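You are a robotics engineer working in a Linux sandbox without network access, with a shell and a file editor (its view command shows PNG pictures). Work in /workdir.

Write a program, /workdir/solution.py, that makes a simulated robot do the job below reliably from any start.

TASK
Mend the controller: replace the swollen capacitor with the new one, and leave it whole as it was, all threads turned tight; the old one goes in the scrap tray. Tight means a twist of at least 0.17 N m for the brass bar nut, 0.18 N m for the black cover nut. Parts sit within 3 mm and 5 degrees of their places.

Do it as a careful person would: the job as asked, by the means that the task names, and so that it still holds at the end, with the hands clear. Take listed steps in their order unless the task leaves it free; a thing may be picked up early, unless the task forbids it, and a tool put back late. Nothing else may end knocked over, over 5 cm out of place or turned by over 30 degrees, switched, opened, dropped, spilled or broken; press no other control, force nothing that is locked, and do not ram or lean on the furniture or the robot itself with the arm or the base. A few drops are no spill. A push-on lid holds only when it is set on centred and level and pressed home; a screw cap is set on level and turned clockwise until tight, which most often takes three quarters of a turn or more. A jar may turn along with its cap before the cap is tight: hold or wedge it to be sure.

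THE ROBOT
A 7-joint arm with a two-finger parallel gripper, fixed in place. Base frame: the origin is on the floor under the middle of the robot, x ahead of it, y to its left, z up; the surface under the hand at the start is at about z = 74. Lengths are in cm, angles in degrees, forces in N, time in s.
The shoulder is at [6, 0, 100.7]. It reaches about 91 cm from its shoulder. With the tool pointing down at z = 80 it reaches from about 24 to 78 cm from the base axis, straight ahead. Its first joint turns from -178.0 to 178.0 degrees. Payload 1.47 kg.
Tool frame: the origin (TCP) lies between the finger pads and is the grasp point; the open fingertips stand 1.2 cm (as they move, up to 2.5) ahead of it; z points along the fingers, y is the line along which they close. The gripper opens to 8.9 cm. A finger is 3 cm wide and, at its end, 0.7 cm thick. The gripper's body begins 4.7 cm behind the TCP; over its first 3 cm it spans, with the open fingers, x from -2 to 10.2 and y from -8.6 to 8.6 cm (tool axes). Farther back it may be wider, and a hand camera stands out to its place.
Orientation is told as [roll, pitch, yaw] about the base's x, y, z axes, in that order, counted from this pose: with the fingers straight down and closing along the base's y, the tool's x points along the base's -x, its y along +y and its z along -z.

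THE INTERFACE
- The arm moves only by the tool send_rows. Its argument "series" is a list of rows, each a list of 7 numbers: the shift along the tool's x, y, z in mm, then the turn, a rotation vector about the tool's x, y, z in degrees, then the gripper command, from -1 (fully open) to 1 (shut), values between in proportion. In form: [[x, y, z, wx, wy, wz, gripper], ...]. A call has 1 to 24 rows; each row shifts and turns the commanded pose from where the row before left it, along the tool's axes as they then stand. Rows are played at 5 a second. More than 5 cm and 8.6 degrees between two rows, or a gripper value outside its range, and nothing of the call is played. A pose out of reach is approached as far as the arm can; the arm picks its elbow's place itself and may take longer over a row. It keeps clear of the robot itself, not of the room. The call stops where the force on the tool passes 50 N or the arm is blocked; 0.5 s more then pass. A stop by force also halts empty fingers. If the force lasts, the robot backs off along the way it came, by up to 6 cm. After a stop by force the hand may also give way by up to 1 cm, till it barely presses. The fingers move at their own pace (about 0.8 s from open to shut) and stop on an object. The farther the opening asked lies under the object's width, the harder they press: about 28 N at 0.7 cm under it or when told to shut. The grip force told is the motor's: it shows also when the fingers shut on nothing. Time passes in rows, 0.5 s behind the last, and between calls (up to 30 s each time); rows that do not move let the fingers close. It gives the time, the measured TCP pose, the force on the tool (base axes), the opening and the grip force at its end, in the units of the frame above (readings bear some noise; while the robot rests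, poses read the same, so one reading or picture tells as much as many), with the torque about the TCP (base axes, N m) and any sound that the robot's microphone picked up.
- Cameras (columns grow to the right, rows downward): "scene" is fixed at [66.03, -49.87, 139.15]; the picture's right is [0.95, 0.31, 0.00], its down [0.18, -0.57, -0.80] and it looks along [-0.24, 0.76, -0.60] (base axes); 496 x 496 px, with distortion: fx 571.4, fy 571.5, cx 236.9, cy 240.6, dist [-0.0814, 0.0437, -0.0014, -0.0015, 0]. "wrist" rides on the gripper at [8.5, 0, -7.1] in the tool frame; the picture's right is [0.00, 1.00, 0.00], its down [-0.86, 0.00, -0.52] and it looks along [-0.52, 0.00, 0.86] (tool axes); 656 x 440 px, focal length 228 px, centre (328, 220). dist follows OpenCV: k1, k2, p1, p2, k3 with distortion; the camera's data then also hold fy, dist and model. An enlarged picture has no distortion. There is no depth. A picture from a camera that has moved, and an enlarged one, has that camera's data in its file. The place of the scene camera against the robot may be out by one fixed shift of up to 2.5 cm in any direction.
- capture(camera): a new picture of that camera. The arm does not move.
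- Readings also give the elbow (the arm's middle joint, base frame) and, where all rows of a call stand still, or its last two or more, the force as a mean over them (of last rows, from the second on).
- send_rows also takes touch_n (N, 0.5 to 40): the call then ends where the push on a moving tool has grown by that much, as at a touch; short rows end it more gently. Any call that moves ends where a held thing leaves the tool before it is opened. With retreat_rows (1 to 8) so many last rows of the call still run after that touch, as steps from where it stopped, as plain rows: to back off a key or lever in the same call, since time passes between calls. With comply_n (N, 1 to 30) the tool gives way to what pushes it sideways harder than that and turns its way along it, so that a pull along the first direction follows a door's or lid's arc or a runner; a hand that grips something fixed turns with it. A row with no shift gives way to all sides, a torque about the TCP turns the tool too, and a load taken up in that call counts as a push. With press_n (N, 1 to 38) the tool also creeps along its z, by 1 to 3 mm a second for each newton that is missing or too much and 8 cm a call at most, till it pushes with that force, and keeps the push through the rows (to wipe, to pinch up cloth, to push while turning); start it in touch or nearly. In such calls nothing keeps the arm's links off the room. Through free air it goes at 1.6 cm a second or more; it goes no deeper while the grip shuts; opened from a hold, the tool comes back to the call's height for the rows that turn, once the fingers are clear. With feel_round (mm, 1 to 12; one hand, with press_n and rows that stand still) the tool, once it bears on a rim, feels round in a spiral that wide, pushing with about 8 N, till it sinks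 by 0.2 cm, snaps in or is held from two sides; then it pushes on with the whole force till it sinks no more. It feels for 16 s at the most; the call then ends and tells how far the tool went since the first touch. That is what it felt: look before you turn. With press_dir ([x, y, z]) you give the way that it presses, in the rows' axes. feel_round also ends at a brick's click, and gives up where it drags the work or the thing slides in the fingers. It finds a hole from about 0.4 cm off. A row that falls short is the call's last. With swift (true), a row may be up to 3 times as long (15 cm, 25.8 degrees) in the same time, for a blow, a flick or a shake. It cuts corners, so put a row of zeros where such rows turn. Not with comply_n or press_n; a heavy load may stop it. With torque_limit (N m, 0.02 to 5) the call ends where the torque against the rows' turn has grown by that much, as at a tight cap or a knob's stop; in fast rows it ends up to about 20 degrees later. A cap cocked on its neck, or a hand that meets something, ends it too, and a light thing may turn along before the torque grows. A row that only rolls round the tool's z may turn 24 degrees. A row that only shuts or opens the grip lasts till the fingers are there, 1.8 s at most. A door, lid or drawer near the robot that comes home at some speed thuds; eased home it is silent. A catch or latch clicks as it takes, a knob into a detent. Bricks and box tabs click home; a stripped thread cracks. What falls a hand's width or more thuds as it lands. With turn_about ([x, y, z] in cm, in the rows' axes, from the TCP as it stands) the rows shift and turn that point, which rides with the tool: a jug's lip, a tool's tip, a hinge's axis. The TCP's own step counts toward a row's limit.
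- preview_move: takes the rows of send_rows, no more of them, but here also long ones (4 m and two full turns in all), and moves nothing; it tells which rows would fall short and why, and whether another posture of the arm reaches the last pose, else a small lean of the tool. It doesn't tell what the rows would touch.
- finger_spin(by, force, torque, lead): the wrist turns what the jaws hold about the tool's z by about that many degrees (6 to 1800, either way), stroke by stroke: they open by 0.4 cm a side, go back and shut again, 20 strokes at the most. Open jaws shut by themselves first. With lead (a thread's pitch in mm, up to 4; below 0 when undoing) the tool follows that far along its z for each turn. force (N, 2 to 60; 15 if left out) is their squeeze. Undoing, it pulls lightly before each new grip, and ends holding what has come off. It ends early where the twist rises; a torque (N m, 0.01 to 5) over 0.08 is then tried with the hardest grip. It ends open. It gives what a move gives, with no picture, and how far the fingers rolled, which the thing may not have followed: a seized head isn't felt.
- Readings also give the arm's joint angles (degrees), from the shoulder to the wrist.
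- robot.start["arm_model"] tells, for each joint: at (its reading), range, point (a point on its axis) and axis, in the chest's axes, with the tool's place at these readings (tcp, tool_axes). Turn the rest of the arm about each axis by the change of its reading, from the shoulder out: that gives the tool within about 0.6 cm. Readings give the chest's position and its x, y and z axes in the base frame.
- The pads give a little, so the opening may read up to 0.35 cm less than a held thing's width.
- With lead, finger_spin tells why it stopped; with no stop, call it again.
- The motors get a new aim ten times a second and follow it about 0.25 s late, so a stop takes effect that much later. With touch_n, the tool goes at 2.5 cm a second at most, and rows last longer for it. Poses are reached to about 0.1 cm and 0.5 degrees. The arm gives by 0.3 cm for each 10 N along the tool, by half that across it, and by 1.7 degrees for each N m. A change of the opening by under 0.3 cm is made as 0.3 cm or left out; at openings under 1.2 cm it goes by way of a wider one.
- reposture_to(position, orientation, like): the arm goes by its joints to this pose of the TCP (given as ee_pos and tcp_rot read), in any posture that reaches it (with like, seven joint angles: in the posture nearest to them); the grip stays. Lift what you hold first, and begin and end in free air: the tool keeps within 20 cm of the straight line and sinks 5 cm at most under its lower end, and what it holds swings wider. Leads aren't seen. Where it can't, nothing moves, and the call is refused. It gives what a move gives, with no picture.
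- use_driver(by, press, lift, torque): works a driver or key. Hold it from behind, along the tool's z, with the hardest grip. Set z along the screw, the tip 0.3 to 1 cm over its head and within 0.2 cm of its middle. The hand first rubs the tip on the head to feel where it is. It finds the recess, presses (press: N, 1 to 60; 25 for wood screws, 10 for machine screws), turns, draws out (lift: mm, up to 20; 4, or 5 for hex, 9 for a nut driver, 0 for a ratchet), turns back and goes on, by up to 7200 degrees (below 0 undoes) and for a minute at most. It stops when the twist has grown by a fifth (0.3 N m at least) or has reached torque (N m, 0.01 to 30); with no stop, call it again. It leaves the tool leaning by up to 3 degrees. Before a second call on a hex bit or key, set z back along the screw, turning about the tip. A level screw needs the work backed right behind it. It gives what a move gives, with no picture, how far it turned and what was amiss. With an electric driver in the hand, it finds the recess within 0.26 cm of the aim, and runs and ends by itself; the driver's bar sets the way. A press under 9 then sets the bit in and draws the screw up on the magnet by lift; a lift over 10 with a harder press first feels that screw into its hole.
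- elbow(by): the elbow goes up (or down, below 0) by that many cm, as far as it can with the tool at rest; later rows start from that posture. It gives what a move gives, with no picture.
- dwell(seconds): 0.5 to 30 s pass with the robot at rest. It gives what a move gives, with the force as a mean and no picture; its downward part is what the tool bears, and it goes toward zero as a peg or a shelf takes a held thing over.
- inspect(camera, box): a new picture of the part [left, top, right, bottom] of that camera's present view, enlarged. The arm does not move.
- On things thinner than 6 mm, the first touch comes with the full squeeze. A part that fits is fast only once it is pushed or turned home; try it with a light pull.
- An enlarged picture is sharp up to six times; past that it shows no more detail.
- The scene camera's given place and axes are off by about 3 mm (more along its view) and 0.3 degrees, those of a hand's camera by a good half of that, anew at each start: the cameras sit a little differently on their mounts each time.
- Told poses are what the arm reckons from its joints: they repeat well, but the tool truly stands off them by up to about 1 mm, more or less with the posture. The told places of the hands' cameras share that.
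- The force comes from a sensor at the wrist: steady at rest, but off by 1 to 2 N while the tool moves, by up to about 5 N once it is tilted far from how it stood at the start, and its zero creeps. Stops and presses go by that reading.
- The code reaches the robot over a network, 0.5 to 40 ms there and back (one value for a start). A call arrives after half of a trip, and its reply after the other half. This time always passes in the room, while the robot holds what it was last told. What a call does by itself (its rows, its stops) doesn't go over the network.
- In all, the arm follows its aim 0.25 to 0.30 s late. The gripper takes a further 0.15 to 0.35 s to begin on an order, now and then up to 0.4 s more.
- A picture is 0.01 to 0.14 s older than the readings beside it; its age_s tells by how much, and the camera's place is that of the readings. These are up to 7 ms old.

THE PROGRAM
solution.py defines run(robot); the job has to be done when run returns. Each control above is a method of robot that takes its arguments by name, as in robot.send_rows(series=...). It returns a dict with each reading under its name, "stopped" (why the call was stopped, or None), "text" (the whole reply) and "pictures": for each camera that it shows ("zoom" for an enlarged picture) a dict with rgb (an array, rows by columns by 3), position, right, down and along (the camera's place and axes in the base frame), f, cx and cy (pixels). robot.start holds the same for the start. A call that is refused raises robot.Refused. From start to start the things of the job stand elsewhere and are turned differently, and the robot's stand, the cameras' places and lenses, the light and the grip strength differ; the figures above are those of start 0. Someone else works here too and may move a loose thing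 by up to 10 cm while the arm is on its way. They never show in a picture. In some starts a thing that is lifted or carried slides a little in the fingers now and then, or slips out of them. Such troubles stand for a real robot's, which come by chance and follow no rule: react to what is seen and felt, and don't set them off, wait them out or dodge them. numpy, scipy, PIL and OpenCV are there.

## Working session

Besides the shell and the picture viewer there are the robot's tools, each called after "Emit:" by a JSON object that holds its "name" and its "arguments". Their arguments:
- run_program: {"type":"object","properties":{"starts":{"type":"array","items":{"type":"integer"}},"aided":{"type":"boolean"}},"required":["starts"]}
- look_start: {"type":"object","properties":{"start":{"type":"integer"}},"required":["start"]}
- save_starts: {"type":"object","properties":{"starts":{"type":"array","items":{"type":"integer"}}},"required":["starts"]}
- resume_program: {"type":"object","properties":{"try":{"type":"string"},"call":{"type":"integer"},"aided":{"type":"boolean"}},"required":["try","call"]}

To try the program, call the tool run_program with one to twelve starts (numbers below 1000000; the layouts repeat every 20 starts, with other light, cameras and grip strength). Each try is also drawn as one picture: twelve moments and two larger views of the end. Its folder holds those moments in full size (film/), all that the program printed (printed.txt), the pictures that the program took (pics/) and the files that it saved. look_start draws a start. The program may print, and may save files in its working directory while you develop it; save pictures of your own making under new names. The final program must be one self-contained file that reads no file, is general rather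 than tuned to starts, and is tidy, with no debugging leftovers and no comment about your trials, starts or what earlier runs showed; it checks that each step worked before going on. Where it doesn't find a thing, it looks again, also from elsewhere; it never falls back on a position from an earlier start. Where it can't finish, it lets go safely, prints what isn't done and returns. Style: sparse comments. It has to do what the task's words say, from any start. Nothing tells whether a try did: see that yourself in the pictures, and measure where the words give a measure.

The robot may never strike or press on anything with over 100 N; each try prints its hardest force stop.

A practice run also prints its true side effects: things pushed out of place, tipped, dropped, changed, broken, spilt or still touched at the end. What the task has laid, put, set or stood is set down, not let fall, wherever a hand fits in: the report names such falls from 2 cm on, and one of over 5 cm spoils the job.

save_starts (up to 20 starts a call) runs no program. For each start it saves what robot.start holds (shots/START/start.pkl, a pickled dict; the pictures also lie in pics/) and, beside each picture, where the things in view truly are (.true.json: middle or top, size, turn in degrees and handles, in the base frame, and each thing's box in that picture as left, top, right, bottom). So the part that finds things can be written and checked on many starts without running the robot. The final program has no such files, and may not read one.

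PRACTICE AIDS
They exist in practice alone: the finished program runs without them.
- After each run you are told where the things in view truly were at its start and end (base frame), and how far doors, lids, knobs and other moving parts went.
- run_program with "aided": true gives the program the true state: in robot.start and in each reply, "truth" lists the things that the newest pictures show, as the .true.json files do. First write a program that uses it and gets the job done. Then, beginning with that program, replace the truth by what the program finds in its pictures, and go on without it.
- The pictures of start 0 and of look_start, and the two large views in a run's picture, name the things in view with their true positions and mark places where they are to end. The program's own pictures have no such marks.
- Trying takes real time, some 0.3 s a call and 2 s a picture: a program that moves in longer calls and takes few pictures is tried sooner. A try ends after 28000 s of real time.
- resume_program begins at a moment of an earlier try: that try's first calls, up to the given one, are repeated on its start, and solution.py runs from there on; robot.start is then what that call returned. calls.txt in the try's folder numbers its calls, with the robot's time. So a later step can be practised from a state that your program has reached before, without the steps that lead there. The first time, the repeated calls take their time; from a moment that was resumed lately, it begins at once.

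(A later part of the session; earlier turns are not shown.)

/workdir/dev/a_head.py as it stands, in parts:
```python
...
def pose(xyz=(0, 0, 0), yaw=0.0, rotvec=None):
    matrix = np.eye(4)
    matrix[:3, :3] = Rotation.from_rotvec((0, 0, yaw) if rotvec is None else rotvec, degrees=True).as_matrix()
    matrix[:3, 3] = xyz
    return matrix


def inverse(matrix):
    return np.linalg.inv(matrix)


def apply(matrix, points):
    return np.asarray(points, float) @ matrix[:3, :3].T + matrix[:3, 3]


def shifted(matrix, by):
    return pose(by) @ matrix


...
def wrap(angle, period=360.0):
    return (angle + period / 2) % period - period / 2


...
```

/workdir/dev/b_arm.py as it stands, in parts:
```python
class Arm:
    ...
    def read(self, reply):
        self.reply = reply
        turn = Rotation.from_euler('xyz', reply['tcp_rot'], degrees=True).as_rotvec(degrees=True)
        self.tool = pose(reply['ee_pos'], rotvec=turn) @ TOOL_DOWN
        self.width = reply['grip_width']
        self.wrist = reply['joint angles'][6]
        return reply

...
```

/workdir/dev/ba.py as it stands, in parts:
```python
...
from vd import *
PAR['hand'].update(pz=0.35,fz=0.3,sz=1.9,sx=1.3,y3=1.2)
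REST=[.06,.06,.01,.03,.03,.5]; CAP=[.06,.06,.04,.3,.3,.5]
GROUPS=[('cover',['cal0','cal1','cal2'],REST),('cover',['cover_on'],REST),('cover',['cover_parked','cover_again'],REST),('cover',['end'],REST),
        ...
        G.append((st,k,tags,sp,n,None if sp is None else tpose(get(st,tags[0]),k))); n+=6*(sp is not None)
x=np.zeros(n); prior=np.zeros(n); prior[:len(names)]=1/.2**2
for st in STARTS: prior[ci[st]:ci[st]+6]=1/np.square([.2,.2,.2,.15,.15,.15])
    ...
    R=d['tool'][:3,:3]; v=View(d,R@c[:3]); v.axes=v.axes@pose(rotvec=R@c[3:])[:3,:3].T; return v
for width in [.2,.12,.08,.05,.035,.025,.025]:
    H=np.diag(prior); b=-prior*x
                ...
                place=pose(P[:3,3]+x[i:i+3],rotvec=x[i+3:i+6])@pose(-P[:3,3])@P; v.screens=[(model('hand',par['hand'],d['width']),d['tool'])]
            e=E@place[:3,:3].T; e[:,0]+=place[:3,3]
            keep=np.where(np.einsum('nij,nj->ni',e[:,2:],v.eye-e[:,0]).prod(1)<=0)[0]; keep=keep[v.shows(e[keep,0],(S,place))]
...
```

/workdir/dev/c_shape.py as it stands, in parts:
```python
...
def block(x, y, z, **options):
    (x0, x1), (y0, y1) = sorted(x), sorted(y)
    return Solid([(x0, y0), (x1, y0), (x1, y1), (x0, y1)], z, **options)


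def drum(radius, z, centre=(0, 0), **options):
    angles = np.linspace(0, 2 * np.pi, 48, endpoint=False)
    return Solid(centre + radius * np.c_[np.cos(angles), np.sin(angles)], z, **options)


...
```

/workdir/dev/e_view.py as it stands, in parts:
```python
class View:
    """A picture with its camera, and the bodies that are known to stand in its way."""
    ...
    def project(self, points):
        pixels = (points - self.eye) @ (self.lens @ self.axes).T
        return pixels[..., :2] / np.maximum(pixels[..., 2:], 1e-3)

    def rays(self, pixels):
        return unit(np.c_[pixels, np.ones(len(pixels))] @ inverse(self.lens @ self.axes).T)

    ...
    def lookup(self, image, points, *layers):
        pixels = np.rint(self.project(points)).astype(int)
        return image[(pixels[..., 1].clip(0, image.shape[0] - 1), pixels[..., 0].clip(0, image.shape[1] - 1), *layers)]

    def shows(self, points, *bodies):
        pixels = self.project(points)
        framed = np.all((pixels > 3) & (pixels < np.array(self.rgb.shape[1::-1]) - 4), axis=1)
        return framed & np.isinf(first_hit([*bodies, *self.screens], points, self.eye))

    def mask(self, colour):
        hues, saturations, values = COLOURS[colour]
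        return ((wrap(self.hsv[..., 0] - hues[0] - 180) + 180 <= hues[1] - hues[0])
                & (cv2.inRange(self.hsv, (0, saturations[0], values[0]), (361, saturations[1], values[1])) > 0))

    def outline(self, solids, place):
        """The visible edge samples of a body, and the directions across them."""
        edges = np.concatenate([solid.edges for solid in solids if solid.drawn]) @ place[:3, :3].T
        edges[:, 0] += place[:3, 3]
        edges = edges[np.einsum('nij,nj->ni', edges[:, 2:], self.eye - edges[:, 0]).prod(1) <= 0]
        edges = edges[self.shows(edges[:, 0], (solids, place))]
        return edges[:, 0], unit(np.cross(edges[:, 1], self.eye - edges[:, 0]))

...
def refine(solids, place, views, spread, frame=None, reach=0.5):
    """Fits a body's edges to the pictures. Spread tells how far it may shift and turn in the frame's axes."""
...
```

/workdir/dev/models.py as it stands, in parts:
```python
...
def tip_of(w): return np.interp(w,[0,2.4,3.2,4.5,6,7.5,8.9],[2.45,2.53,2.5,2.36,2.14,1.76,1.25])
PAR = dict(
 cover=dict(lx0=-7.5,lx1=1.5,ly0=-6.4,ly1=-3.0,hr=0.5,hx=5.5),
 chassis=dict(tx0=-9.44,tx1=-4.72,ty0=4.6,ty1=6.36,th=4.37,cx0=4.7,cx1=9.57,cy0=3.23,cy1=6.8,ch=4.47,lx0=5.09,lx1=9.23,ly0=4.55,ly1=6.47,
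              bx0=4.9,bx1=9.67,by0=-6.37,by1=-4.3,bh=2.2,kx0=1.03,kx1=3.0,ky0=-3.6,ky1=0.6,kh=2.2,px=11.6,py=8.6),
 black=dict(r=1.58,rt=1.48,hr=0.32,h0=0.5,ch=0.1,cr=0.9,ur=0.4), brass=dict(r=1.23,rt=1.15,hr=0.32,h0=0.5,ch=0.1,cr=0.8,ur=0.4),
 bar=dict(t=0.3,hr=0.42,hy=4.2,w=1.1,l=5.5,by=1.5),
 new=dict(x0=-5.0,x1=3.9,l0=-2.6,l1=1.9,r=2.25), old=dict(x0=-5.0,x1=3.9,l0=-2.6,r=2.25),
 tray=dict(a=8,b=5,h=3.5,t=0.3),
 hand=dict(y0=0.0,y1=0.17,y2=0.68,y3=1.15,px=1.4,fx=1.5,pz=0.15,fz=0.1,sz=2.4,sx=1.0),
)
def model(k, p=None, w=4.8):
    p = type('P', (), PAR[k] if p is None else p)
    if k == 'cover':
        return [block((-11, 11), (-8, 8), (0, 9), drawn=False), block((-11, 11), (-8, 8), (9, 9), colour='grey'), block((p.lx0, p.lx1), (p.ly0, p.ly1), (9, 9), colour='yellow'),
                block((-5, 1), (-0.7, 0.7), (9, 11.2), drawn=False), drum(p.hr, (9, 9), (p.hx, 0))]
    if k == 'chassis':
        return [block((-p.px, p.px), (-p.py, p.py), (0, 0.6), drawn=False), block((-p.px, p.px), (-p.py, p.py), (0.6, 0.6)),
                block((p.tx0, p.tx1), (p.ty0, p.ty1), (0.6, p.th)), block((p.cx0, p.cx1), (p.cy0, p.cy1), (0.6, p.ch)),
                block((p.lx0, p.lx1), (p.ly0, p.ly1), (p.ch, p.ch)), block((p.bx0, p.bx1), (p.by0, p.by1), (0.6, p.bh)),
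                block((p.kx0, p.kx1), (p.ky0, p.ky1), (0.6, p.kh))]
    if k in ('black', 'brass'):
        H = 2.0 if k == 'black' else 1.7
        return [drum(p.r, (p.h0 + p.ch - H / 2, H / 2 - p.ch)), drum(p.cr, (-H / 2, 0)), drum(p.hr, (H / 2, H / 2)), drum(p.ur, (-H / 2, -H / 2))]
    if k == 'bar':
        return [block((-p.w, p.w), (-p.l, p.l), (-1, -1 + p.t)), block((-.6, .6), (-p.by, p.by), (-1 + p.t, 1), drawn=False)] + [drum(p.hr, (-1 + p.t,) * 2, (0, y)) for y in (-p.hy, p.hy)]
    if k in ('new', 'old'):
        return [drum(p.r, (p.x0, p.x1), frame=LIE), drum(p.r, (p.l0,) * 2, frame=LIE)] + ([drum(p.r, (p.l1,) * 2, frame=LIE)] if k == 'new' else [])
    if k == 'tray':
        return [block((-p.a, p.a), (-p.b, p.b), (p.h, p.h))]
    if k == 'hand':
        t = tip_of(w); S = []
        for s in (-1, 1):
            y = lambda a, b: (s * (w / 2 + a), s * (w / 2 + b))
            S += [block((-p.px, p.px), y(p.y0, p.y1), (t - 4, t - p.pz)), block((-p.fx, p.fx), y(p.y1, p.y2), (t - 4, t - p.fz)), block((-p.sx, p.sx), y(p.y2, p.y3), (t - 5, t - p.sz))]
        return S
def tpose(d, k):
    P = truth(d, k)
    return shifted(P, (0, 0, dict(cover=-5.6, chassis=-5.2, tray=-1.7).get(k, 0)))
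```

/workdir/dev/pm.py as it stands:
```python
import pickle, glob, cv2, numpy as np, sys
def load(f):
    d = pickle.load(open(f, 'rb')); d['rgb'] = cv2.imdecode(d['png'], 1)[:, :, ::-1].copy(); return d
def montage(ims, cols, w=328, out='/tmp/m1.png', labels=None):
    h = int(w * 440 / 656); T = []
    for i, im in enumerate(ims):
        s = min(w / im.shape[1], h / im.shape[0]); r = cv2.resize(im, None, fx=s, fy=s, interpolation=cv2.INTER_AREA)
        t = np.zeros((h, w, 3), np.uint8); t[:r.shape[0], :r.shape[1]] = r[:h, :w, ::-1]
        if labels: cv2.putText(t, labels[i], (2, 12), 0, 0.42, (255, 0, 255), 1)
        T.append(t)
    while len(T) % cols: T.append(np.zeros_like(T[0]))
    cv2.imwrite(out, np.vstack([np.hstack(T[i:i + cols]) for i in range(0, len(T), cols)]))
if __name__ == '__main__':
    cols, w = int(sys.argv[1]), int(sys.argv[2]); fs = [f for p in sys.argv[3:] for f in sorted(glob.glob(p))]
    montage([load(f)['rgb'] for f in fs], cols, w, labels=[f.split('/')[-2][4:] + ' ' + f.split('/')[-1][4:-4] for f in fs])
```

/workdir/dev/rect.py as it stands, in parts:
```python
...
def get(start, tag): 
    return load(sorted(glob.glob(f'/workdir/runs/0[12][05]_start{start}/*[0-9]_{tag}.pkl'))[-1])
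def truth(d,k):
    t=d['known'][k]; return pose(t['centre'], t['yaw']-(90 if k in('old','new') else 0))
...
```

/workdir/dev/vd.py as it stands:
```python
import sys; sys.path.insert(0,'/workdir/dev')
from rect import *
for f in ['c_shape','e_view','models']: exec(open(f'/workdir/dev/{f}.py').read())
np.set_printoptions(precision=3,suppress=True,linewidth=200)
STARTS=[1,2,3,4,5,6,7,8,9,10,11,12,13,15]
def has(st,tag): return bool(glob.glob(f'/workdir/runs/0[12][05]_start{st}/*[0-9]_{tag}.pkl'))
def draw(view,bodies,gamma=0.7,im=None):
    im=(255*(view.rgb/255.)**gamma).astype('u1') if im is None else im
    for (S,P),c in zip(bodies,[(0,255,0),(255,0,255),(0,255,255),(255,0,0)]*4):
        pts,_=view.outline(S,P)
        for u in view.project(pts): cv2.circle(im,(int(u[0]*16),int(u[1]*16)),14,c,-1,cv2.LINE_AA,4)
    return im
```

View /tmp/m1.png

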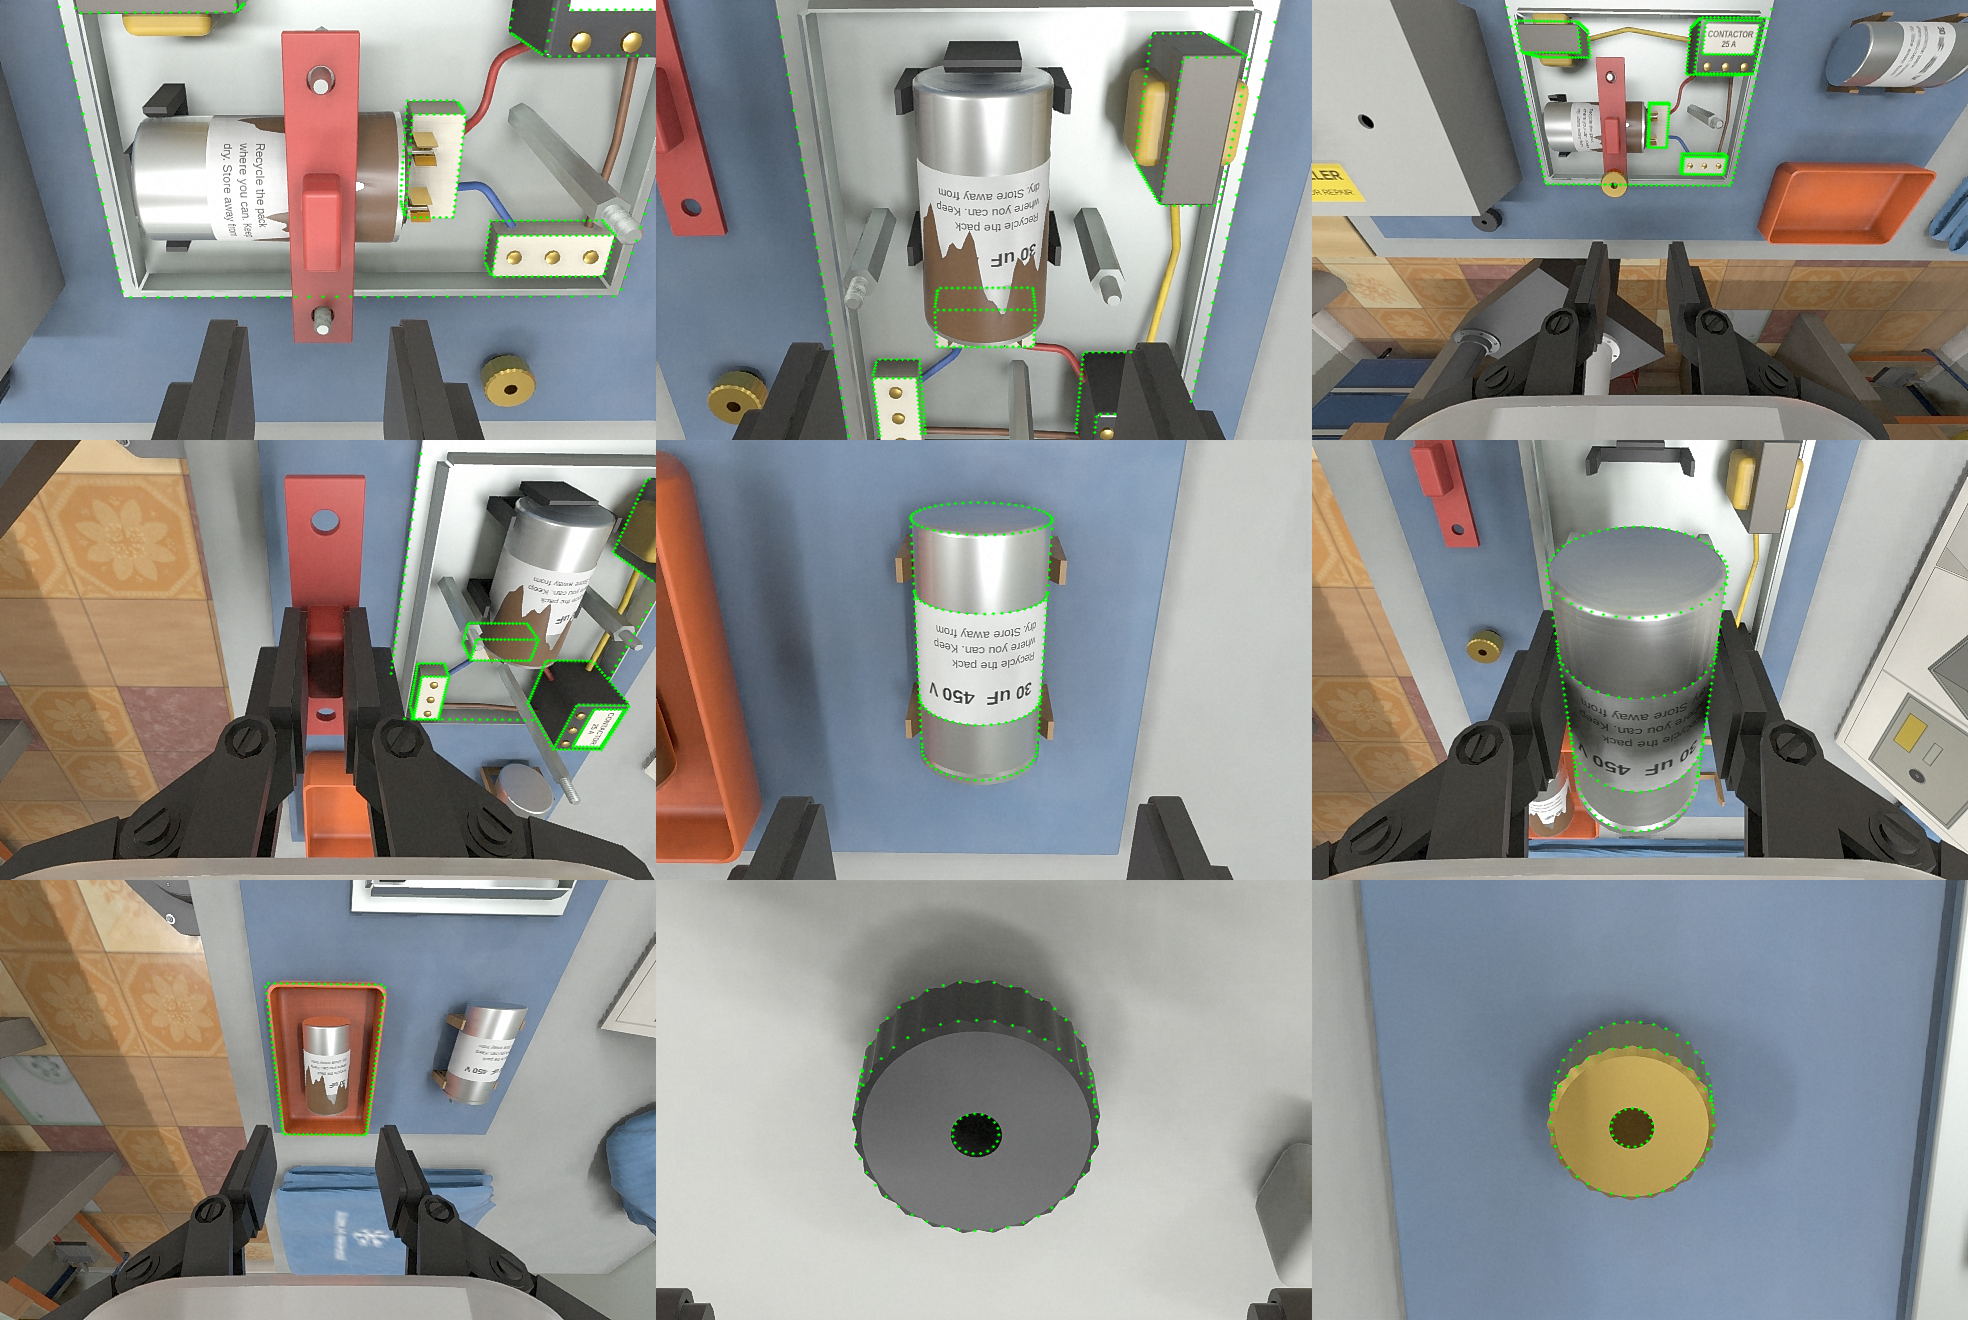

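```bash
cd /workdir && python3 - <<'EOF'
import re
s=open('dev/models.py').read()
a=s.index('PAR = dict('); b=s.index('def model(')
s=s[:a]+'''PAR = dict(
 cover=dict(lx0=-7.5,lx1=1.5,ly0=-6.5,ly1=-3.1,hr=0.45,hx=5.5),
 chassis=dict(tx0=-9.4,tx1=-4.6,ty0=4.3,ty1=6.3,th=4.6,cx0=4.6,cx1=9.55,cy0=3.0,cy1=6.6,ch=4.6,lx0=5.05,lx1=9.15,ly0=4.35,ly1=6.4,
              bx0=5.0,bx1=9.8,by0=-6.6,by1=-4.6,bh=1.9,kx0=1.1,kx1=3.0,ky0=-3.6,ky1=0.6,kh=2.3,ph=0.5,
              s1x=5.5,s1y=0,s1h=10.4,s1b=9.4,s2x=-2.2,s2y=-5.7,s3y=2.7,s2h=6.7,s2b=5.5,sr=0.3,pr=0.48,ex0=-8.9,ex1=-8.5,ey=1.2,eh=4.0),
 black=dict(r=1.58,rt=1.45,hr=0.32,h0=0.55,ch=0.14), brass=dict(r=1.23,rt=1.13,hr=0.32,h0=0.45,ch=0.12),
 bar=dict(t=0.3,hr=0.4,hy=4.2,w=1.1,l=5.5,by=1.5),
 new=dict(x0=-5.0,x1=3.8,l0=-2.6,l1=1.43,r=2.25), old=dict(x0=-5.0,x1=3.9,l0=-2.6,r=2.25),
 tray=dict(a=7.95,b=4.95,h=3.35,t=0.3),
 hand=dict(y0=-0.02,y1=0.12,y2=0.7,y3=1.15,px=1.35,fx=1.55,pz=0.3,fz=0.3,sz=1.76,sx=1.3),
)
'''+s[b:]
s=s.replace("[block((-p.px, p.px), (-p.py, p.py), (0, 0.6), drawn=False), block((-p.px, p.px), (-p.py, p.py), (0.6, 0.6)),","""[block((-11.6, 11.6), (-8.6, 8.6), (0, p.ph), drawn=False), block((-11.6, 11.6), (-8.6, 8.6), (p.ph, p.ph)),
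                drum(p.sr, (p.s1b, p.s1h), (p.s1x, p.s1y)), drum(p.sr, (p.s2b, p.s2h), (p.s2x, p.s2y)), drum(p.sr, (p.s2b, p.s2h), (p.s2x, p.s3y)),
                drum(p.pr, (0.6, p.s1b), (p.s1x, p.s1y), drawn=False), drum(p.pr, (0.6, p.s2b), (p.s2x, p.s2y), drawn=False), drum(p.pr, (0.6, p.s2b), (p.s2x, p.s3y), drawn=False),
                block((p.ex0, p.ex1), (-1.5 - p.ey, -1.5 + p.ey), (0.6, p.eh)),""")
s=s.replace("(0.6, p.","(p.ph, p.")
s=s.replace("drum(p.cr, (-H / 2, 0)), drum(p.hr, (H / 2, H / 2)), drum(p.ur, (-H / 2, -H / 2))]","drum(p.rt, (H / 2, H / 2)), drum(p.rt, (0, H / 2), drawn=False), drum(p.hr, (H / 2, H / 2))]")
open('dev/models.py','w').write(s)
s=open('dev/ba.py').read()
s=s.replace("PAR['hand'].update(pz=0.35,fz=0.3,sz=1.9,sx=1.3,y3=1.2)\n","").replace("[.2,.12,.08,.05,.035,.025,.025]","[.15,.08,.05,.05,.035,.035,.025,.025,.025,.025,.025,.025]")
s=s.replace("prior[:len(names)]=1/.2**2","prior[:len(names)]=1/.05**2")
s=s.replace("            e=E@place","            if k=='chassis' and tag not in('empty_D','new_over'): v.screens+=[(model('new'),place@pose((-3.45,-1.5,3.2)))]\n            if k=='chassis' and tag[:3] in('ope','bar'): v.screens+=[(model('bar'),tpose(d,'bar')),(model('brass'),tpose(d,'brass'))]\n            if tag=='new_over': v.screens+=[(model('new'),tpose(d,'new'))]\n            e=E@place")
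open('dev/ba.py','w').write(s)
EOF
time OMP_NUM_THREADS=1 python3 dev/ba.py
cat > /tmp/t2.py <<'EOF'
import sys; sys.path.insert(0,'/workdir/dev')
from vd import *
par,cams=pickle.load(open('dev/ba.pkl','rb'))
R={}
for st in STARTS:
    c=cams[st]; eff=c[:3]+np.cross(np.radians(c[3:]),np.array([0,0,1.5])-[8.5,0,-7.14])
    for tag in ['black_parked','brass_parked','stud','cover_on','cal0','cal1','new_in']:
        if not has(st,tag): continue
        d=get(st,tag); v=View(d); S=model('hand',par['hand'],w=d['width'])
        P,s=refine(S,d['tool'],[v],[.3,.3,.3,.01,.01,.01],d['tool'],0.6)
        R.setdefault(tag,[]).append(np.r_[(inverse(P)@d['tool'])[:3,3]-eff,s])
for t in R: print(t,np.mean(R[t],0),np.std(R[t],0))
EOF
python3 /tmp/t2.py
```

```text
0.15 0.29352681270528336
0.08 0.20504527154039878
0.05 0.12400790060973019
0.05 0.13169231234720255
0.035 0.09147298529259223
0.035 0.10183921359302966
0.025 0.08739573320468035
0.025 0.12078553411313087
0.025 0.1369781005509084
0.025 0.09619108462335636
0.025 0.06614033994447682
0.025 0.0608322094461615
cover {'lx0': -7.483, 'lx1': 1.477, 'ly0': -6.474, 'ly1': -3.125, 'hr': 0.444, 'hx': 5.473}
chassis {'tx0': -9.352, 'tx1': -4.645, 'ty0': 4.347, 'ty1': 6.288, 'th': 4.62, 'cx0': 4.625, 'cx1': 9.465, 'cy0': 3.044, 'cy1': 6.556, 'ch': 4.693, 'lx0': 5.035, 'lx1': 9.131, 'ly0': 4.351, 'ly1': 6.246, 'bx0': 5.044, 'bx1': 9.836, 'by0': -6.625, 'by1': -4.625, 'bh': 1.907, 'kx0': 1.087, 'kx1': 2.989, 'ky0': -3.579, 'ky1': 0.573, 'kh': 2.317, 'ph': 0.521, 's1x': 5.473, 's1y': -0.005, 's1h': 10.352, 's1b': 9.266, 's2x': -2.201, 's2y': -5.683, 's3y': 2.698, 's2h': 6.672, 's2b': 5.544, 'sr': 0.286, 'pr': 0.48, 'ex0': -9.069, 'ex1': -8.631, 'ey': 1.191, 'eh': 3.912}
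black {'r': 1.608, 'rt': 1.529, 'hr': 0.318, 'h0': 0.556, 'ch': 0.152}
brass {'r': 1.249, 'rt': 1.162, 'hr': 0.325, 'h0': 0.423, 'ch': 0.146}
bar {'t': 0.281, 'hr': 0.406, 'hy': 4.218, 'w': 1.11, 'l': 5.524, 'by': 1.5}
new {'x0': -5.013, 'x1': 3.709, 'l0': -2.597, 'l1': 1.427, 'r': 2.269}
old {'x0': -5.001, 'x1': 3.81, 'l0': -2.589, 'r': 2.269}
tray {'a': 7.927, 'b': 4.909, 'h': 3.33, 't': 0.3}
hand {'y0': -0.031, 'y1': 0.088, 'y2': 0.709, 'y3': 1.175, 'px': 1.307, 'fx': 1.585, 'pz': 0.283, 'fz': 0.293, 'sz': 1.726, 'sx': 1.276}
1 [0.012 0.115 0.251 0.224 0.16  0.169]
2 [-0.027  0.05   0.117  0.052 -0.02   0.135]
3 [ 0.243  0.175  0.106 -0.122 -0.036  0.053]
4 [-0.035  0.188  0.081  0.058 -0.082  0.06 ]
5 [ 0.05   0.015  0.172  0.117  0.075 -0.064]
6 [ 0.045  0.072 -0.048  0.161  0.029  0.158]
7 [ 0.135  0.106 -0.037  0.053  0.063  0.059]
8 [-0.147  0.25   0.224  0.373  0.021  0.055]
9 [ 0.178  0.109  0.013  0.005 -0.128  0.407]
10 [-0.069  0.015  0.149 -0.015  0.042  0.073]
11 [ 0.222  0.032 -0.023 -0.074 -0.13  -0.059]
12 [-0.006  0.085  0.072  0.105  0.055 -0.093]
13 [ 0.246  0.043 -0.085  0.148  0.074  0.284]
15 [-0.079  0.035 -0.038  0.087 -0.111 -0.059]
[0.055 0.092 0.068 0.084 0.001 0.084] [0.124 0.068 0.103 0.12  0.085 0.135]
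cover cal0 [-0.004  0.024 -0.001 -0.001 -0.    -0.138] [0.036 0.066 0.002 0.001 0.001 0.242] [0.69, 0.73, 0.7]
cover cover_on [ 0.006  0.024  0.    -0.001  0.001 -0.11 ] [0.053 0.067 0.002 0.002 0.002 0.255] [0.73]
cover cover_parked [-0.037  0.012 -0.    -0.002 -0.001 -0.015] [0.051 0.051 0.002 0.002 0.002 0.131] [0.74, 0.77]
cover end [ 0.001  0.016 -0.    -0.     0.    -0.132] [0.02  0.058 0.001 0.001 0.002 0.099] [0.68]
black cal0 [ 0.006  0.034  0.001 -0.     0.     0.001] [0.047 0.048 0.002 0.    0.    0.005] [0.67, 0.7, 0.69, 0.58]
black black_again [-0.013  0.033 -0.     0.     0.     0.004] [0.066 0.052 0.001 0.    0.    0.002] [0.59]
black black_in [ 0.017  0.062  0.001 -0.     0.     0.001] [0.044 0.059 0.001 0.    0.    0.002] [0.59, 0.68]
chassis open_D [-0.008  0.024 -0.001 -0.001  0.001 -0.144] [0.061 0.075 0.002 0.001 0.002 0.268] [0.69, 0.64]
chassis bar_on [ 0.004  0.034  0.    -0.    -0.006 -0.039] [0.041 0.065 0.007 0.006 0.006 0.27 ] [0.57, 0.63, 0.52, 0.58]
chassis empty_D [-0.029  0.02  -0.002 -0.002  0.001 -0.051] [0.05  0.071 0.001 0.002 0.002 0.26 ] [0.7, 0.64]
chassis bar_over [ 0.016  0.034  0.002  0.001 -0.004 -0.035] [0.053 0.06  0.006 0.006 0.004 0.236] [0.67, 0.67, 0.57]
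brass open_D [ 0.011  0.035 -0.009  0.006 -0.004  0.   ] [0.036 0.06  0.017 0.02  0.018 0.001] [0.68, 0.64, 0.7]
brass brass_again [-0.001 -0.017  0.004  0.016  0.002 -0.002] [0.07  0.034 0.009 0.012 0.022 0.001] [0.68]
bar open_D [-0.013  0.007  0.001  0.003  0.001 -0.068] [0.038 0.039 0.007 0.02  0.024 0.197] [0.64, 0.55]
bar bar_on [-0.021 -0.016  0.006 -0.001  0.011 -0.05 ] [0.052 0.038 0.008 0.032 0.027 0.23 ] [0.71]
bar bar_again [ 0.006  0.004  0.    -0.     0.    -0.076] [0.066 0.033 0.001 0.001 0.001 0.161] [0.8]
old old_on [-0.009  0.014 -0.003  0.004  0.009 -0.171] [0.035 0.04  0.006 0.031 0.031 0.216] [0.56]
new new_on [-0.018 -0.002  0.007 -0.014 -0.021 -0.081] [0.055 0.076 0.013 0.031 0.032 0.209] [0.54, 0.53, 0.61]
new new_in [-0.003  0.023  0.    -0.001 -0.    -0.056] [0.037 0.056 0.009 0.024 0.023 0.145] [0.66]
new new_held2 [ 0.007  0.024 -0.    -0.021 -0.019 -0.003] [0.015 0.046 0.011 0.038 0.044 0.117] [0.56]
tray tray_after [-0.013  0.079 -0.    -0.     0.001 -0.075] [0.047 0.081 0.001 0.001 0.001 0.165] [0.67, 0.7, 0.65]
black_parked [ 0.005 -0.019 -0.038  0.665] [0.03  0.027 0.044 0.022]
brass_parked [-0.034 -0.021  0.018  0.403] [0.028 0.031 0.043 0.021]
cover_on [-0.027 -0.02   0.046  0.549] [0.025 0.026 0.045 0.029]
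cal0 [-0.021 -0.014  0.02   0.488] [0.029 0.016 0.044 0.018]
cal1 [ 0.003 -0.01   0.019  0.383] [0.023 0.029 0.044 0.021]
new_in [ 0.002 -0.019  0.005  0.442] [0.025 0.021 0.038 0.025]
stud [-0.015 -0.029  0.021  0.569] [0.03  0.033 0.044 0.013]
real	3m16.289s
user	3m0.421s
sys	0m7.139s
```

```bash
cd /workdir && cat > dev/d_parts.py <<'EOF'


# Ranges of hue, saturation and brightness.
COLOURS = {
    'yellow': ((30, 64), (0.42, 1), (0.1, 1)),
    'red': ((340, 372), (0.5, 1), (0.1, 1)),
    'orange': ((0, 26), (0.6, 1), (0.15, 1)),
    'black': ((0, 360), (0, 0.38), (0, 0.36)),
    'pale': ((0, 360), (0, 0.25), (0.3, 1)),
}
ALONG_X = pose(rotvec=(0, 90, 0))


class Part:
    """A thing of the job: its shape, its seat in the chassis's frame and where it was seen last."""

    def __init__(self, name, colour, solids, seat=(0, 0, 0), width=0.0, handle=(0, 0, 0)):
        self.name, self.colour, self.solids = name, colour, solids
        self.seat, self.width, self.handle = pose(seat), width, np.array(handle, float)
        self.points = np.concatenate([solid.edges[:, 0] for solid in solids])
        self.place = None


def nut_solids(radius, height, colour):
    top = height / 2
    return [drum(radius, (0.62 - top, top - 0.15)), drum(radius - 0.09, (top, top), colour=colour),
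            drum(radius - 0.09, (0.5 - top, top), colour=colour, drawn=False), drum(0.8, (-top, 0.5 - top)),
            drum(0.32, (top, top)), drum(0.4, (-top, -top))]


def capacitor_solids():
    return [drum(2.26, (-5.0, 3.8), frame=ALONG_X), drum(2.26, (-2.6, 1.43), frame=ALONG_X, colour='pale'),
            block((3.8, 5.1), (-1.2, 1.2), (-0.4, 0.4), drawn=False)]


def chassis_solids():
    solids = [block((-11.6, 11.6), (-8.6, 8.6), (0, 0.52), drawn=False), block((-11.6, 11.6), (-8.6, 8.6), (0.52, 0.52)),
              block((-9.35, -4.65), (4.35, 6.3), (0.5, 4.6)), block((-8.4, -5.6), (3.5, 7.1), (0.5, 4), drawn=False),
              block((4.6, 9.47), (3.05, 6.55), (0.5, 4.7), colour='black'), block((5.05, 9.13), (4.35, 6.25), (4.7, 4.7)),
              block((5.04, 9.84), (-6.62, -4.62), (0.5, 1.9), colour='pale'), block((1.1, 3), (-3.58, 0.58), (0.5, 2.3)),
              block((-9.07, -8.63), (-2.7, -0.3), (0.5, 3.9), colour='black')]
    for centre, shoulder, top in ((5.5, 0), 9.3, 10.37), ((-2.2, -5.7), 5.5, 6.67), ((-2.2, 2.7), 5.5, 6.67):
        solids += [drum(0.48, (0.5, shoulder), centre, drawn=False), drum(0.29, (shoulder, top), centre)]
    return solids + walls(10.7, 7.7, 0.3, 2.0, drawn=False)


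def walls(x, y, thickness, height, **options):
    return [wall for side in (-1, 1) for wall in (
        block((-x, x), (side * y, side * (y - thickness)), (0, height), **options),
        block((side * x, side * (x - thickness)), (-y, y), (0, height), **options))]


def cover_solids():
    return [block((-11, 11), (-8, 8), (0, 9), drawn=False), block((-11, 11), (-8, 8), (9, 9), colour='pale'),
            block((-7.49, 1.49), (-6.48, -3.12), (9, 9), colour='yellow'), drum(0.45, (9, 9), (5.5, 0)),
            block((-5, 1), (-0.7, 0.7), (9, 11.2), drawn=False)]


def bar_solids():
    return [block((-1.1, 1.1), (-5.51, 5.51), (-1, -0.71), colour='red'),
            block((-0.6, 0.6), (-1.5, 1.5), (-0.7, 1), colour='red', drawn=False),
            drum(0.4, (-0.71, -0.71), (0, -4.2)), drum(0.4, (-0.71, -0.71), (0, 4.2))]


def tray_solids():
    rim = block((-7.93, 7.93), (-4.92, 4.92), (3.35, 3.35))
    return [rim, block((-7.6, 7.6), (-4.6, 4.6), (0, 0.4), colour='orange', drawn=False),
            *walls(7.9, 4.9, 0.3, 3.35, drawn=False)]


def fingertip(opening):
    return np.interp(opening, [0, 2.4, 3.2, 4.5, 6, 7.5, 8.9], [2.45, 2.53, 2.5, 2.36, 2.14, 1.76, 1.25])


def hand_solids(opening):
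    tip, solids = fingertip(opening), []
    for side in -1, 1:
        def y(inner, outer):
            return side * (opening / 2 + inner), side * (opening / 2 + outer)
        solids += [block((-1.31, 1.31), y(-0.03, 0.09), (tip - 4, tip - 0.28)),
                   block((-1.58, 1.58), y(0.09, 0.71), (tip - 4, tip - 0.29)),
                   block((-1.28, 1.28), y(0.71, 1.18), (tip - 4, tip - 1.73)),
                   block((-1.7, 1.7), y(0.3, 2.6), (tip - 7, tip - 3.3), drawn=False)]
    return solids
EOF
cat > dev/vd.py <<'EOF'
import sys; sys.path.insert(0,'/workdir/dev')
from rect import *
for f in ['c_shape','d_parts','e_view']: exec(open(f'/workdir/dev/{f}.py').read())
np.set_printoptions(precision=3,suppress=True,linewidth=200)
STARTS=[1,2,3,4,5,6,7,8,9,10,11,12,13,15]
def has(st,tag): return bool(glob.glob(f'/workdir/runs/0[12][05]_start{st}/*[0-9]_{tag}.pkl'))
def draw(view,bodies,gamma=0.7,im=None):
    im=(255*(view.rgb/255.)**gamma).astype('u1') if im is None else im
    for (S,P),c in zip(bodies,[(0,255,0),(255,0,255),(0,255,255),(255,0,0)]*4):
        pts,_=view.outline(S,P)
        for u in view.project(pts): cv2.circle(im,(int(u[0]*16),int(u[1]*16)),14,c,-1,cv2.LINE_AA,4)
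    return im
def tpose(d, k):
    return shifted(truth(d, k), (0, 0, dict(cover=-5.6, chassis=-5.2, tray=-1.7).get(k, 0)))
MOD=dict(cover=cover_solids(),chassis=chassis_solids(),black=nut_solids(1.6,2.0,'black'),brass=nut_solids(1.25,1.7,'yellow'),bar=bar_solids(),new=capacitor_solids(),old=capacitor_solids(),tray=tray_solids())
_mount={}
def mount(st):
    if st not in _mount:
        d=get(st,'cover_on'); P,s=refine(hand_solids(d['width']),d['tool'],[View(d)],[.3,.3,.3,.01,.01,.01],d['tool'],0.6); _mount[st]=(inverse(P)@d['tool'])[:3,3]
    return _mount[st]
def wview(st,tag):
    d=get(st,tag); return d,View(d,d['tool'][:3,:3]@mount(st),[(hand_solids(d['width']),d['tool'])])
EOF
cat > /tmp/t.py <<'EOF'
import sys; sys.path.insert(0,'/workdir/dev')
from vd import *
# zoom vs full convention
for st in [2,3,4,7]:
    a=View(get(st,'bar_held4')); b=View(get(st,'bar_over'))
    U,V=np.meshgrid(np.arange(656.),np.arange(440.)); pts=a.eye+a.rays(np.c_[U.ravel(),V.ravel()])*20
    w=cv2.remap(b.rgb,b.project(pts).reshape(440,656,2).astype('f4'),None,cv2.INTER_CUBIC)
    M=np.eye(2,3,dtype='f4'); cv2.findTransformECC(a.rgb[:,:,1].astype('f4'),w[:,:,1].astype('f4'),M,cv2.MOTION_TRANSLATION); print(M[:,2],a.lens[0,0]/227.6)
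for k,tags in dict(cover=['cal0','cover_held','cover_parked','start_scene'],black=['black_on','black_again','black_held','cover_parked'],brass=['brass_on','brass_again','brass_held','old_on'],bar=['bar_on','bar_held','bar_again'],new=['new_on','new_held','cal1'],old=['old_on','tray_after'],tray=['tray_over','cal1'],chassis=['open_90','empty_D']).items():
  for tag in tags:
    acc={}
    for st in STARTS:
        if not has(st,tag): continue
        d,v=wview(st,tag); P=tpose(d,k)
        if 'scene' in tag: P,_=refine(MOD[k],P,[v],[2,2,.1,.01,.01,1],None,4)
        for i,s in enumerate(MOD[k]):
            if s.colour:
                p=apply(P,s.skin); p=p[v.shows(p,(MOD[k],P))]
                if len(p)>3:
                    h=v.lookup(v.hsv,p); h[:,0]=wrap(h[:,0]); acc.setdefault((i,s.colour),[]).append(np.r_[np.median(h,0),v.lookup(v.mask(s.colour),p).mean()])
    for key in acc: print(k,tag,key,np.min(acc[key],0).round(2),np.max(acc[key],0).round(2))
acc=[]
for st in STARTS:
    d,v=wview(st,'cal1'); acc.append(v.lookup(v.hsv,apply(tpose(d,'cover'),[(-25,-8,-.6)]))[0])
print('board',np.min(acc,0),np.max(acc,0))
EOF
python3 /tmp/t.py
```

```text
[0.163 0.462] 1.6234622144112478
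[0.401 0.11 ] 1.6234622144112478
[0.152 0.328] 1.6234622144112478
[ 0.014 -0.334] 1.6234622144112478
cover cal0 (1, 'pale') [-164.81    0.02    0.53    0.77] [111.67   0.12   0.81   0.84]
cover cal0 (2, 'yellow') [46.42  0.67  0.6   1.  ] [51.37  0.74  0.92  1.  ]
cover cover_held (1, 'pale') [-165.1     0.02    0.59    0.69] [105.43   0.12   0.85   0.76]
cover cover_held (2, 'yellow') [46.14  0.68  0.48  1.  ] [50.81  0.78  0.71  1.  ]
cover cover_parked (1, 'pale') [-165.52    0.02    0.55    0.79] [169.6    0.12   0.85   0.81]
cover cover_parked (2, 'yellow') [46.83  0.68  0.6   1.  ] [51.26  0.74  0.89  1.  ]
cover start_scene (1, 'pale') [-157.59    0.03    0.59    0.74] [142.89   0.1    0.84   0.8 ]
cover start_scene (2, 'yellow') [45.78  0.61  0.66  1.  ] [52.83  0.72  0.94  1.  ]
black black_on (1, 'black') [-155.67    0.01    0.2     0.91] [163.43   0.12   0.33   1.  ]
black black_on (2, 'black') [-155.67    0.01    0.2     0.91] [163.43   0.12   0.33   1.  ]
black black_again (1, 'black') [-155.37    0.01    0.21    0.86] [100.18   0.12   0.33   1.  ]
black black_again (2, 'black') [-155.37    0.01    0.21    0.86] [100.18   0.12   0.33   1.  ]
black black_held (1, 'black') [-148.76    0.03    0.05    1.  ] [138.41   0.19   0.1    1.  ]
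black black_held (2, 'black') [-148.76    0.03    0.05    1.  ] [138.41   0.19   0.1    1.  ]
black cover_parked (1, 'black') [-149.      0.02    0.14    1.  ] [32.96  0.14  0.23  1.  ]
black cover_parked (2, 'black') [-149.      0.02    0.14    1.  ] [32.96  0.14  0.23  1.  ]
brass brass_on (1, 'yellow') [39.59  0.62  0.41  1.  ] [44.32  0.71  0.79  1.  ]
brass brass_on (2, 'yellow') [39.59  0.62  0.41  1.  ] [44.32  0.71  0.79  1.  ]
brass brass_again (1, 'yellow') [39.1   0.63  0.44  1.  ] [43.23  0.7   0.65  1.  ]
brass brass_again (2, 'yellow') [39.1   0.63  0.44  1.  ] [43.23  0.7   0.65  1.  ]
brass brass_held (1, 'yellow') [37.47  0.63  0.25  1.  ] [42.01  0.77  0.54  1.  ]
brass brass_held (2, 'yellow') [37.47  0.63  0.25  1.  ] [42.01  0.77  0.54  1.  ]
brass old_on (1, 'yellow') [39.33  0.03  0.3   0.  ] [115.64   0.75   1.     1.  ]
brass old_on (2, 'yellow') [39.33  0.03  0.3   0.  ] [115.64   0.75   1.     1.  ]
bar bar_on (0, 'red') [-0.47  0.55  0.42  0.72] [3.62 0.64 0.69 0.97]
bar bar_on (1, 'red') [0.1  0.6  0.43 0.98] [3.6  0.67 0.71 1.  ]
bar bar_held (0, 'red') [0.15 0.62 0.42 0.74] [3.72 0.7  0.69 0.9 ]
bar bar_held (1, 'red') [-1.73  0.39  0.13  0.36] [6.4  0.67 0.3  0.62]
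bar bar_again (0, 'red') [-1.2   0.57  0.53  0.78] [3.68 0.65 0.77 1.  ]
bar bar_again (1, 'red') [-0.5   0.61  0.39  0.74] [3.46 0.69 0.7  1.  ]
new new_on (1, 'pale') [-164.55    0.01    0.54    0.85] [141.82   0.09   0.81   1.  ]
new new_held (1, 'pale') [-160.43    0.03    0.15    0.05] [100.     0.11   0.32   0.51]
new cal1 (1, 'pale') [-160.85    0.01    0.56    0.77] [104.35   0.1    0.82   1.  ]
old old_on (1, 'pale') [-163.2     0.02    0.42    0.63] [128.57   0.09   0.8    0.75]
old tray_after (1, 'pale') [-131.43    0.03    0.42    0.6 ] [30.73  0.14  0.67  0.86]
tray tray_over (1, 'orange') [10.06  0.64  0.33  0.55] [12.24  0.71  0.54  0.59]
tray cal1 (1, 'orange') [9.68 0.64 0.56 1.  ] [14.14  0.8   0.79  1.  ]
chassis open_90 (4, 'black') [-139.15    0.05    0.13    0.63] [70.53  0.17  0.23  0.77]
chassis open_90 (6, 'pale') [39.85  0.04  0.47  0.6 ] [72.1   0.21  0.77  0.96]
chassis open_90 (8, 'black') [-159.35    0.02    0.5     0.  ] [125.81   0.13   0.77   0.24]
chassis empty_D (4, 'black') [-8.04  0.04  0.1   0.67] [85.55  0.16  0.21  0.75]
chassis empty_D (6, 'pale') [40.4   0.04  0.38  0.69] [70.48  0.18  0.67  0.92]
chassis empty_D (8, 'black') [-161.14    0.03    0.12    0.42] [157.27   0.13   0.44   0.91]
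board [208.834   0.277   0.388] [215.161   0.416   0.601]
```

```bash
cd /workdir && cat > /tmp/t.py <<'EOF'
import sys; sys.path.insert(0,'/workdir/dev')
from vd import *
for st in [2,3,4,7,9,10]:
  for z,f in [('bar_held4','bar_over'),('stud','cover_in')]:
    a=View(get(st,z)); b=View(get(st,f)); dd=(a.eye-b.eye, np.degrees(a.axes[2]-b.axes[2])); b.eye=a.eye; b.axes=a.axes
    U,V=np.meshgrid(np.arange(656.),np.arange(440.)); pts=a.eye+a.rays(np.c_[U.ravel(),V.ravel()])*20
    w=cv2.remap(b.rgb,b.project(pts).reshape(440,656,2).astype('f4'),None,cv2.INTER_CUBIC); k=a.lens[0,0]/227.6
    M=np.eye(2,3,dtype='f4'); cv2.findTransformECC(cv2.GaussianBlur(a.rgb[:,:,1].astype('f4'),(0,0),k*.6),w[:,:,1].astype('f4'),M,cv2.MOTION_TRANSLATION); print(M[:,2]/(k-1),round(k,2),*dd)
EOF
python3 /tmp/t.py
```

```text
[ 0.294 -0.747] 1.62 [ 0.01  0.01 -0.02] [ 0.057 -0.023 -0.029]
[0.035 0.456] 5.95 [0.02 0.   0.02] [0.006 0.    0.   ]
[0.596 0.098] 1.62 [0.01 0.   0.  ] [-0.017  0.011  0.006]
[-0.103  0.164] 5.95 [0.   0.02 0.04] [0.04  0.023 0.006]
[-0.064  0.355] 1.62 [ 0.    0.   -0.02] [-0.034  0.     0.017]
[0.008 0.074] 5.95 [0. 0. 0.] [0. 0. 0.]
[-0.361  0.097] 1.62 [-0.01  0.    0.  ] [-0.023 -0.017  0.011]
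[0.044 0.571] 5.95 [-0.01  0.01  0.03] [0.04  0.017 0.011]
[ 0.355 -0.038] 1.62 [ 0.01 -0.01  0.01] [ 0.069 -0.046 -0.006]
[-0.008  0.412] 5.95 [0.01 0.   0.  ] [0. 0. 0.]
[0.075 0.106] 1.62 [0.01 0.   0.  ] [-0.029  0.006  0.011]
[-0.012  0.435] 5.95 [0.   0.   0.01] [0.011 0.006 0.   ]
```

```bash
cd /workdir && for s in 2 3 4 7 9 10 11 13; do echo "== $s"; python3 - <<EOF
import sys; sys.path.insert(0,'dev')
from rect import *
for tag,k in [('open_D','brass'),('closed_D','brass'),('cal1','black'),('end','black')]:
    d=get($s,tag); print(tag,k,wrap(d['known'][k]['yaw']-d['known']['chassis']['yaw']),end='; ')
print()
EOF
grep -E "^[0-9.]+ [0-9]+ \[" runs/020_start$s/printed.txt | cut -c1-230; done
```

```text
== 2
open_D brass 0.0; closed_D brass -16.0; cal1 black 0.0; end black 23.0; 
554.9 21 [0.28, 0.16, 0.18, 0.23, 0.07, 0.24] -99.0 [80.8, 82.5] 83.99
696.9 5 [-0.05, 0.01, 0.01, 0.02, 0.01, 0.01, 0.01, 0.02, 0.02, 0.01, 0.01, 0.02, 0.02, 0.02, -0.07, 0.2, 0.36, 0.6, 0.44] -60.0 [84.5, 86.5] 87.28
== 3
open_D brass 0.0; closed_D brass 14.0; cal1 black 0.0; end black 51.0; 
535.0 20 [0.02, 0.03, 0.04, 0.13, 0.29, 0.22] -32.0 [80.8, 82.5] 83.88
542.9 21 [0.29, 0.19, 0.15, 0.26, 0.05, 0.22] -34.0 [80.8, 82.5] 83.66
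681.8 5 [0.05, 0.03, 0.05, 0.04, 0.05, 0.04, 0.04, 0.05, 0.05, 0.03, 0.05, 0.05, 0.03, 0.11, 0.28, 0.48, 0.33, 0.53] 3.0 [84.5, 86.5] 87.25
== 4
open_D brass 0.0; closed_D brass 12.0; cal1 black 0.0; end black 40.0; 
541.0 20 [0.0, -0.01, 0.05, 0.14, 0.32, 0.27] -28.0 [80.8, 82.5] 83.62
548.3 21 [0.13, 0.26, 0.19, 0.23, 0.08, 0.31] -29.0 [80.8, 82.5] 83.65
685.2 5 [0.0, 0.03, 0.0, 0.03, 0.04, 0.03, 0.03, 0.04, 0.04, 0.03, 0.04, 0.04, 0.04, 0.12, 0.28, 0.23, 0.48, 0.57] -1.0 [84.5, 86.5] 87.46
== 7
open_D brass 0.0; closed_D brass -6.0; cal1 black 0.0; end black 36.0; 
550.4 21 [0.17, 0.22, 0.21, 0.07, 0.28, 0.0] -48.0 [80.8, 82.5] 83.49
558.0 22 [0.24, 0.05, 0.29, 0.12, 0.31, 0.14] -49.0 [80.8, 82.5] 83.51
696.0 5 [0.02, 0.03, 0.03, 0.01, 0.03, 0.02, 0.01, 0.0, 0.02, -0.01, 0.02, 0.03, 0.02, 0.09, 0.24, 0.4, 0.49, 0.57] -7.0 [84.5, 86.5] 87.22
== 9
open_D brass 0.0; closed_D brass -5.0; cal1 black 0.0; end black 50.0; 
563.1 20 [0.03, 0.03, 0.02, -0.02, 0.07, 0.24] -36.0 [80.8, 82.5] 83.76
571.1 21 [0.2, 0.2, 0.24, 0.07, 0.28, 0.14] -44.0 [80.8, 82.5] 83.77
711.7 5 [0.03, -0.01, 0.0, 0.0, 0.0, 0.0, 0.03, 0.02, 0.03, 0.03, 0.02, 0.03, 0.03, 0.03, 0.26, 0.42, 0.31, 0.55] 11.0 [84.5, 86.5] 87.36
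== 10
open_D brass 0.0; closed_D brass 12.0; cal1 black 0.0; end black 43.0; 
524.9 20 [-0.02, 0.0, 0.0, 0.1, 0.28, 0.09] -36.0 [80.8, 82.5] 83.53
533.3 21 [0.07, 0.24, 0.05, 0.25, 0.1, 0.27] -37.0 [80.8, 82.5] 83.65
670.9 5 [0.02, 0.04, 0.04, 0.04, 0.03, 0.03, 0.03, 0.02, 0.03, 0.03, 0.03, 0.02, 0.02, 0.12, 0.24, 0.36, 0.57, 0.51] -6.0 [84.5, 86.5] 87.62
== 11
open_D brass 0.0; closed_D brass 12.0; cal1 black 0.0; end black 37.0; 
544.8 20 [-0.01, 0.01, 0.0, 0.12, 0.27, 0.3] -38.0 [80.8, 82.5] 83.42
552.3 21 [0.21, 0.18, 0.2, 0.2, 0.1, 0.31] -39.0 [80.8, 82.5] 83.39
691.7 5 [0.0, 0.0, 0.0, 0.0, 0.02, -0.02, -0.01, -0.02, 0.02, -0.01, -0.02, 0.03, -0.01, 0.11, 0.29, 0.43, 0.44, 0.47] -14.0 [84.5, 86.5] 87.14
== 13
open_D brass 0.0; closed_D brass 14.0; cal1 black 0.0; end black -35.0; 
543.3 20 [-0.01, -0.01, -0.03, 0.13, 0.34, 0.04] -25.0 [80.8, 82.5] 83.34
551.8 21 [0.24, 0.22, 0.23, 0.24, 0.11, 0.28] -25.0 [80.8, 82.5] 83.39
702.5 6 [0.22, 0.41, 0.24, 0.36, 0.41] -74.0 [84.5, 86.5] 86.98
```

```bash
cd /workdir && ls runs/00[2-9]_start0/*.png runs/01[01]_start0/*.png | grep -v film | tr '\n' ' '; python3 - <<'EOF'
import sys; sys.path.insert(0,'dev')
from rect import *
fs=[f for f in sorted(glob.glob('runs/0[01]*_start0/*.png')) if any(w in f for w in('cap','new','card'))]
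montage([cv2.imread(f)[:,:,::-1] for f in fs],4,490,labels=fs)
EOF
```

```text
runs/002_start0/cap_s.png runs/002_start0/card_s.png runs/002_start0/nut_s.png runs/002_start0/w1.png runs/002_start0/w1z.png runs/002_start0/w2.png runs/002_start0/w2a.png runs/002_start0/w2b.png runs/002_start0/w2c.png runs/002_start0/w2d.png runs/002_start0/w3.png runs/002_start0/w3z.png runs/002_start0/w4.png runs/002_start0/w4z.png runs/003_start0/n0.png runs/003_start0/n0s.png runs/003_start0/n1.png runs/003_start0/n1s.png runs/003_start0/n2s.png runs/003_start0/n3.png runs/003_start0/n3s.png runs/004_start0/c1.png runs/004_start0/c1s.png runs/004_start0/handle.png runs/004_start0/in0.png runs/004_start0/in0s.png runs/004_start0/in0z.png runs/004_start0/n4.png runs/004_start0/n5.png runs/004_start0/n5s.png runs/004_start0/n6.png runs/004_start0/stud.png runs/005_start0/b0.png runs/005_start0/b1.png runs/005_start0/b1s.png runs/005_start0/b2.png runs/005_start0/b2s.png runs/005_start0/i0s.png runs/005_start0/i1.png runs/005_start0/i2.png runs/005_start0/i3.png runs/005_start0/i4.png runs/005_start0/i4b.png runs/007_start0/b1s.png runs/007_start0/b2s.png runs/007_start0/bar0.png runs/007_start0/bar1.png runs/007_start0/bar2.png runs/007_start0/bar3.png runs/007_start0/cap0.png runs/007_start0/cap0s.png runs/008_start0/b2s.png runs/008_start0/bar0.png runs/008_start0/bar1.png runs/008_start0/bar2.png runs/008_start0/bar3.png runs/008_start0/cap0.png runs/008_start0/cap0s.png runs/009_start0/e0.png runs/009_start0/e0s.png runs/009_start0/e1.png runs/009_start0/e2.png runs/009_start0/g0.png runs/009_start0/g1.png runs/009_start0/g1s.png runs/009_start0/g2s.png runs/009_start0/g3.png runs/009_start0/g3z.png runs/009_start0/n0.png runs/009_start0/t0.png runs/010_start0/b0.png runs/010_start0/b0s.png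 runs/010_start0/g1.png runs/010_start0/g3z.png runs/010_start0/g4s.png runs/010_start0/g5s.png runs/011_start0/c0.png runs/011_start0/c0s.png runs/011_start0/c1.png runs/011_start0/c1s.png 
```

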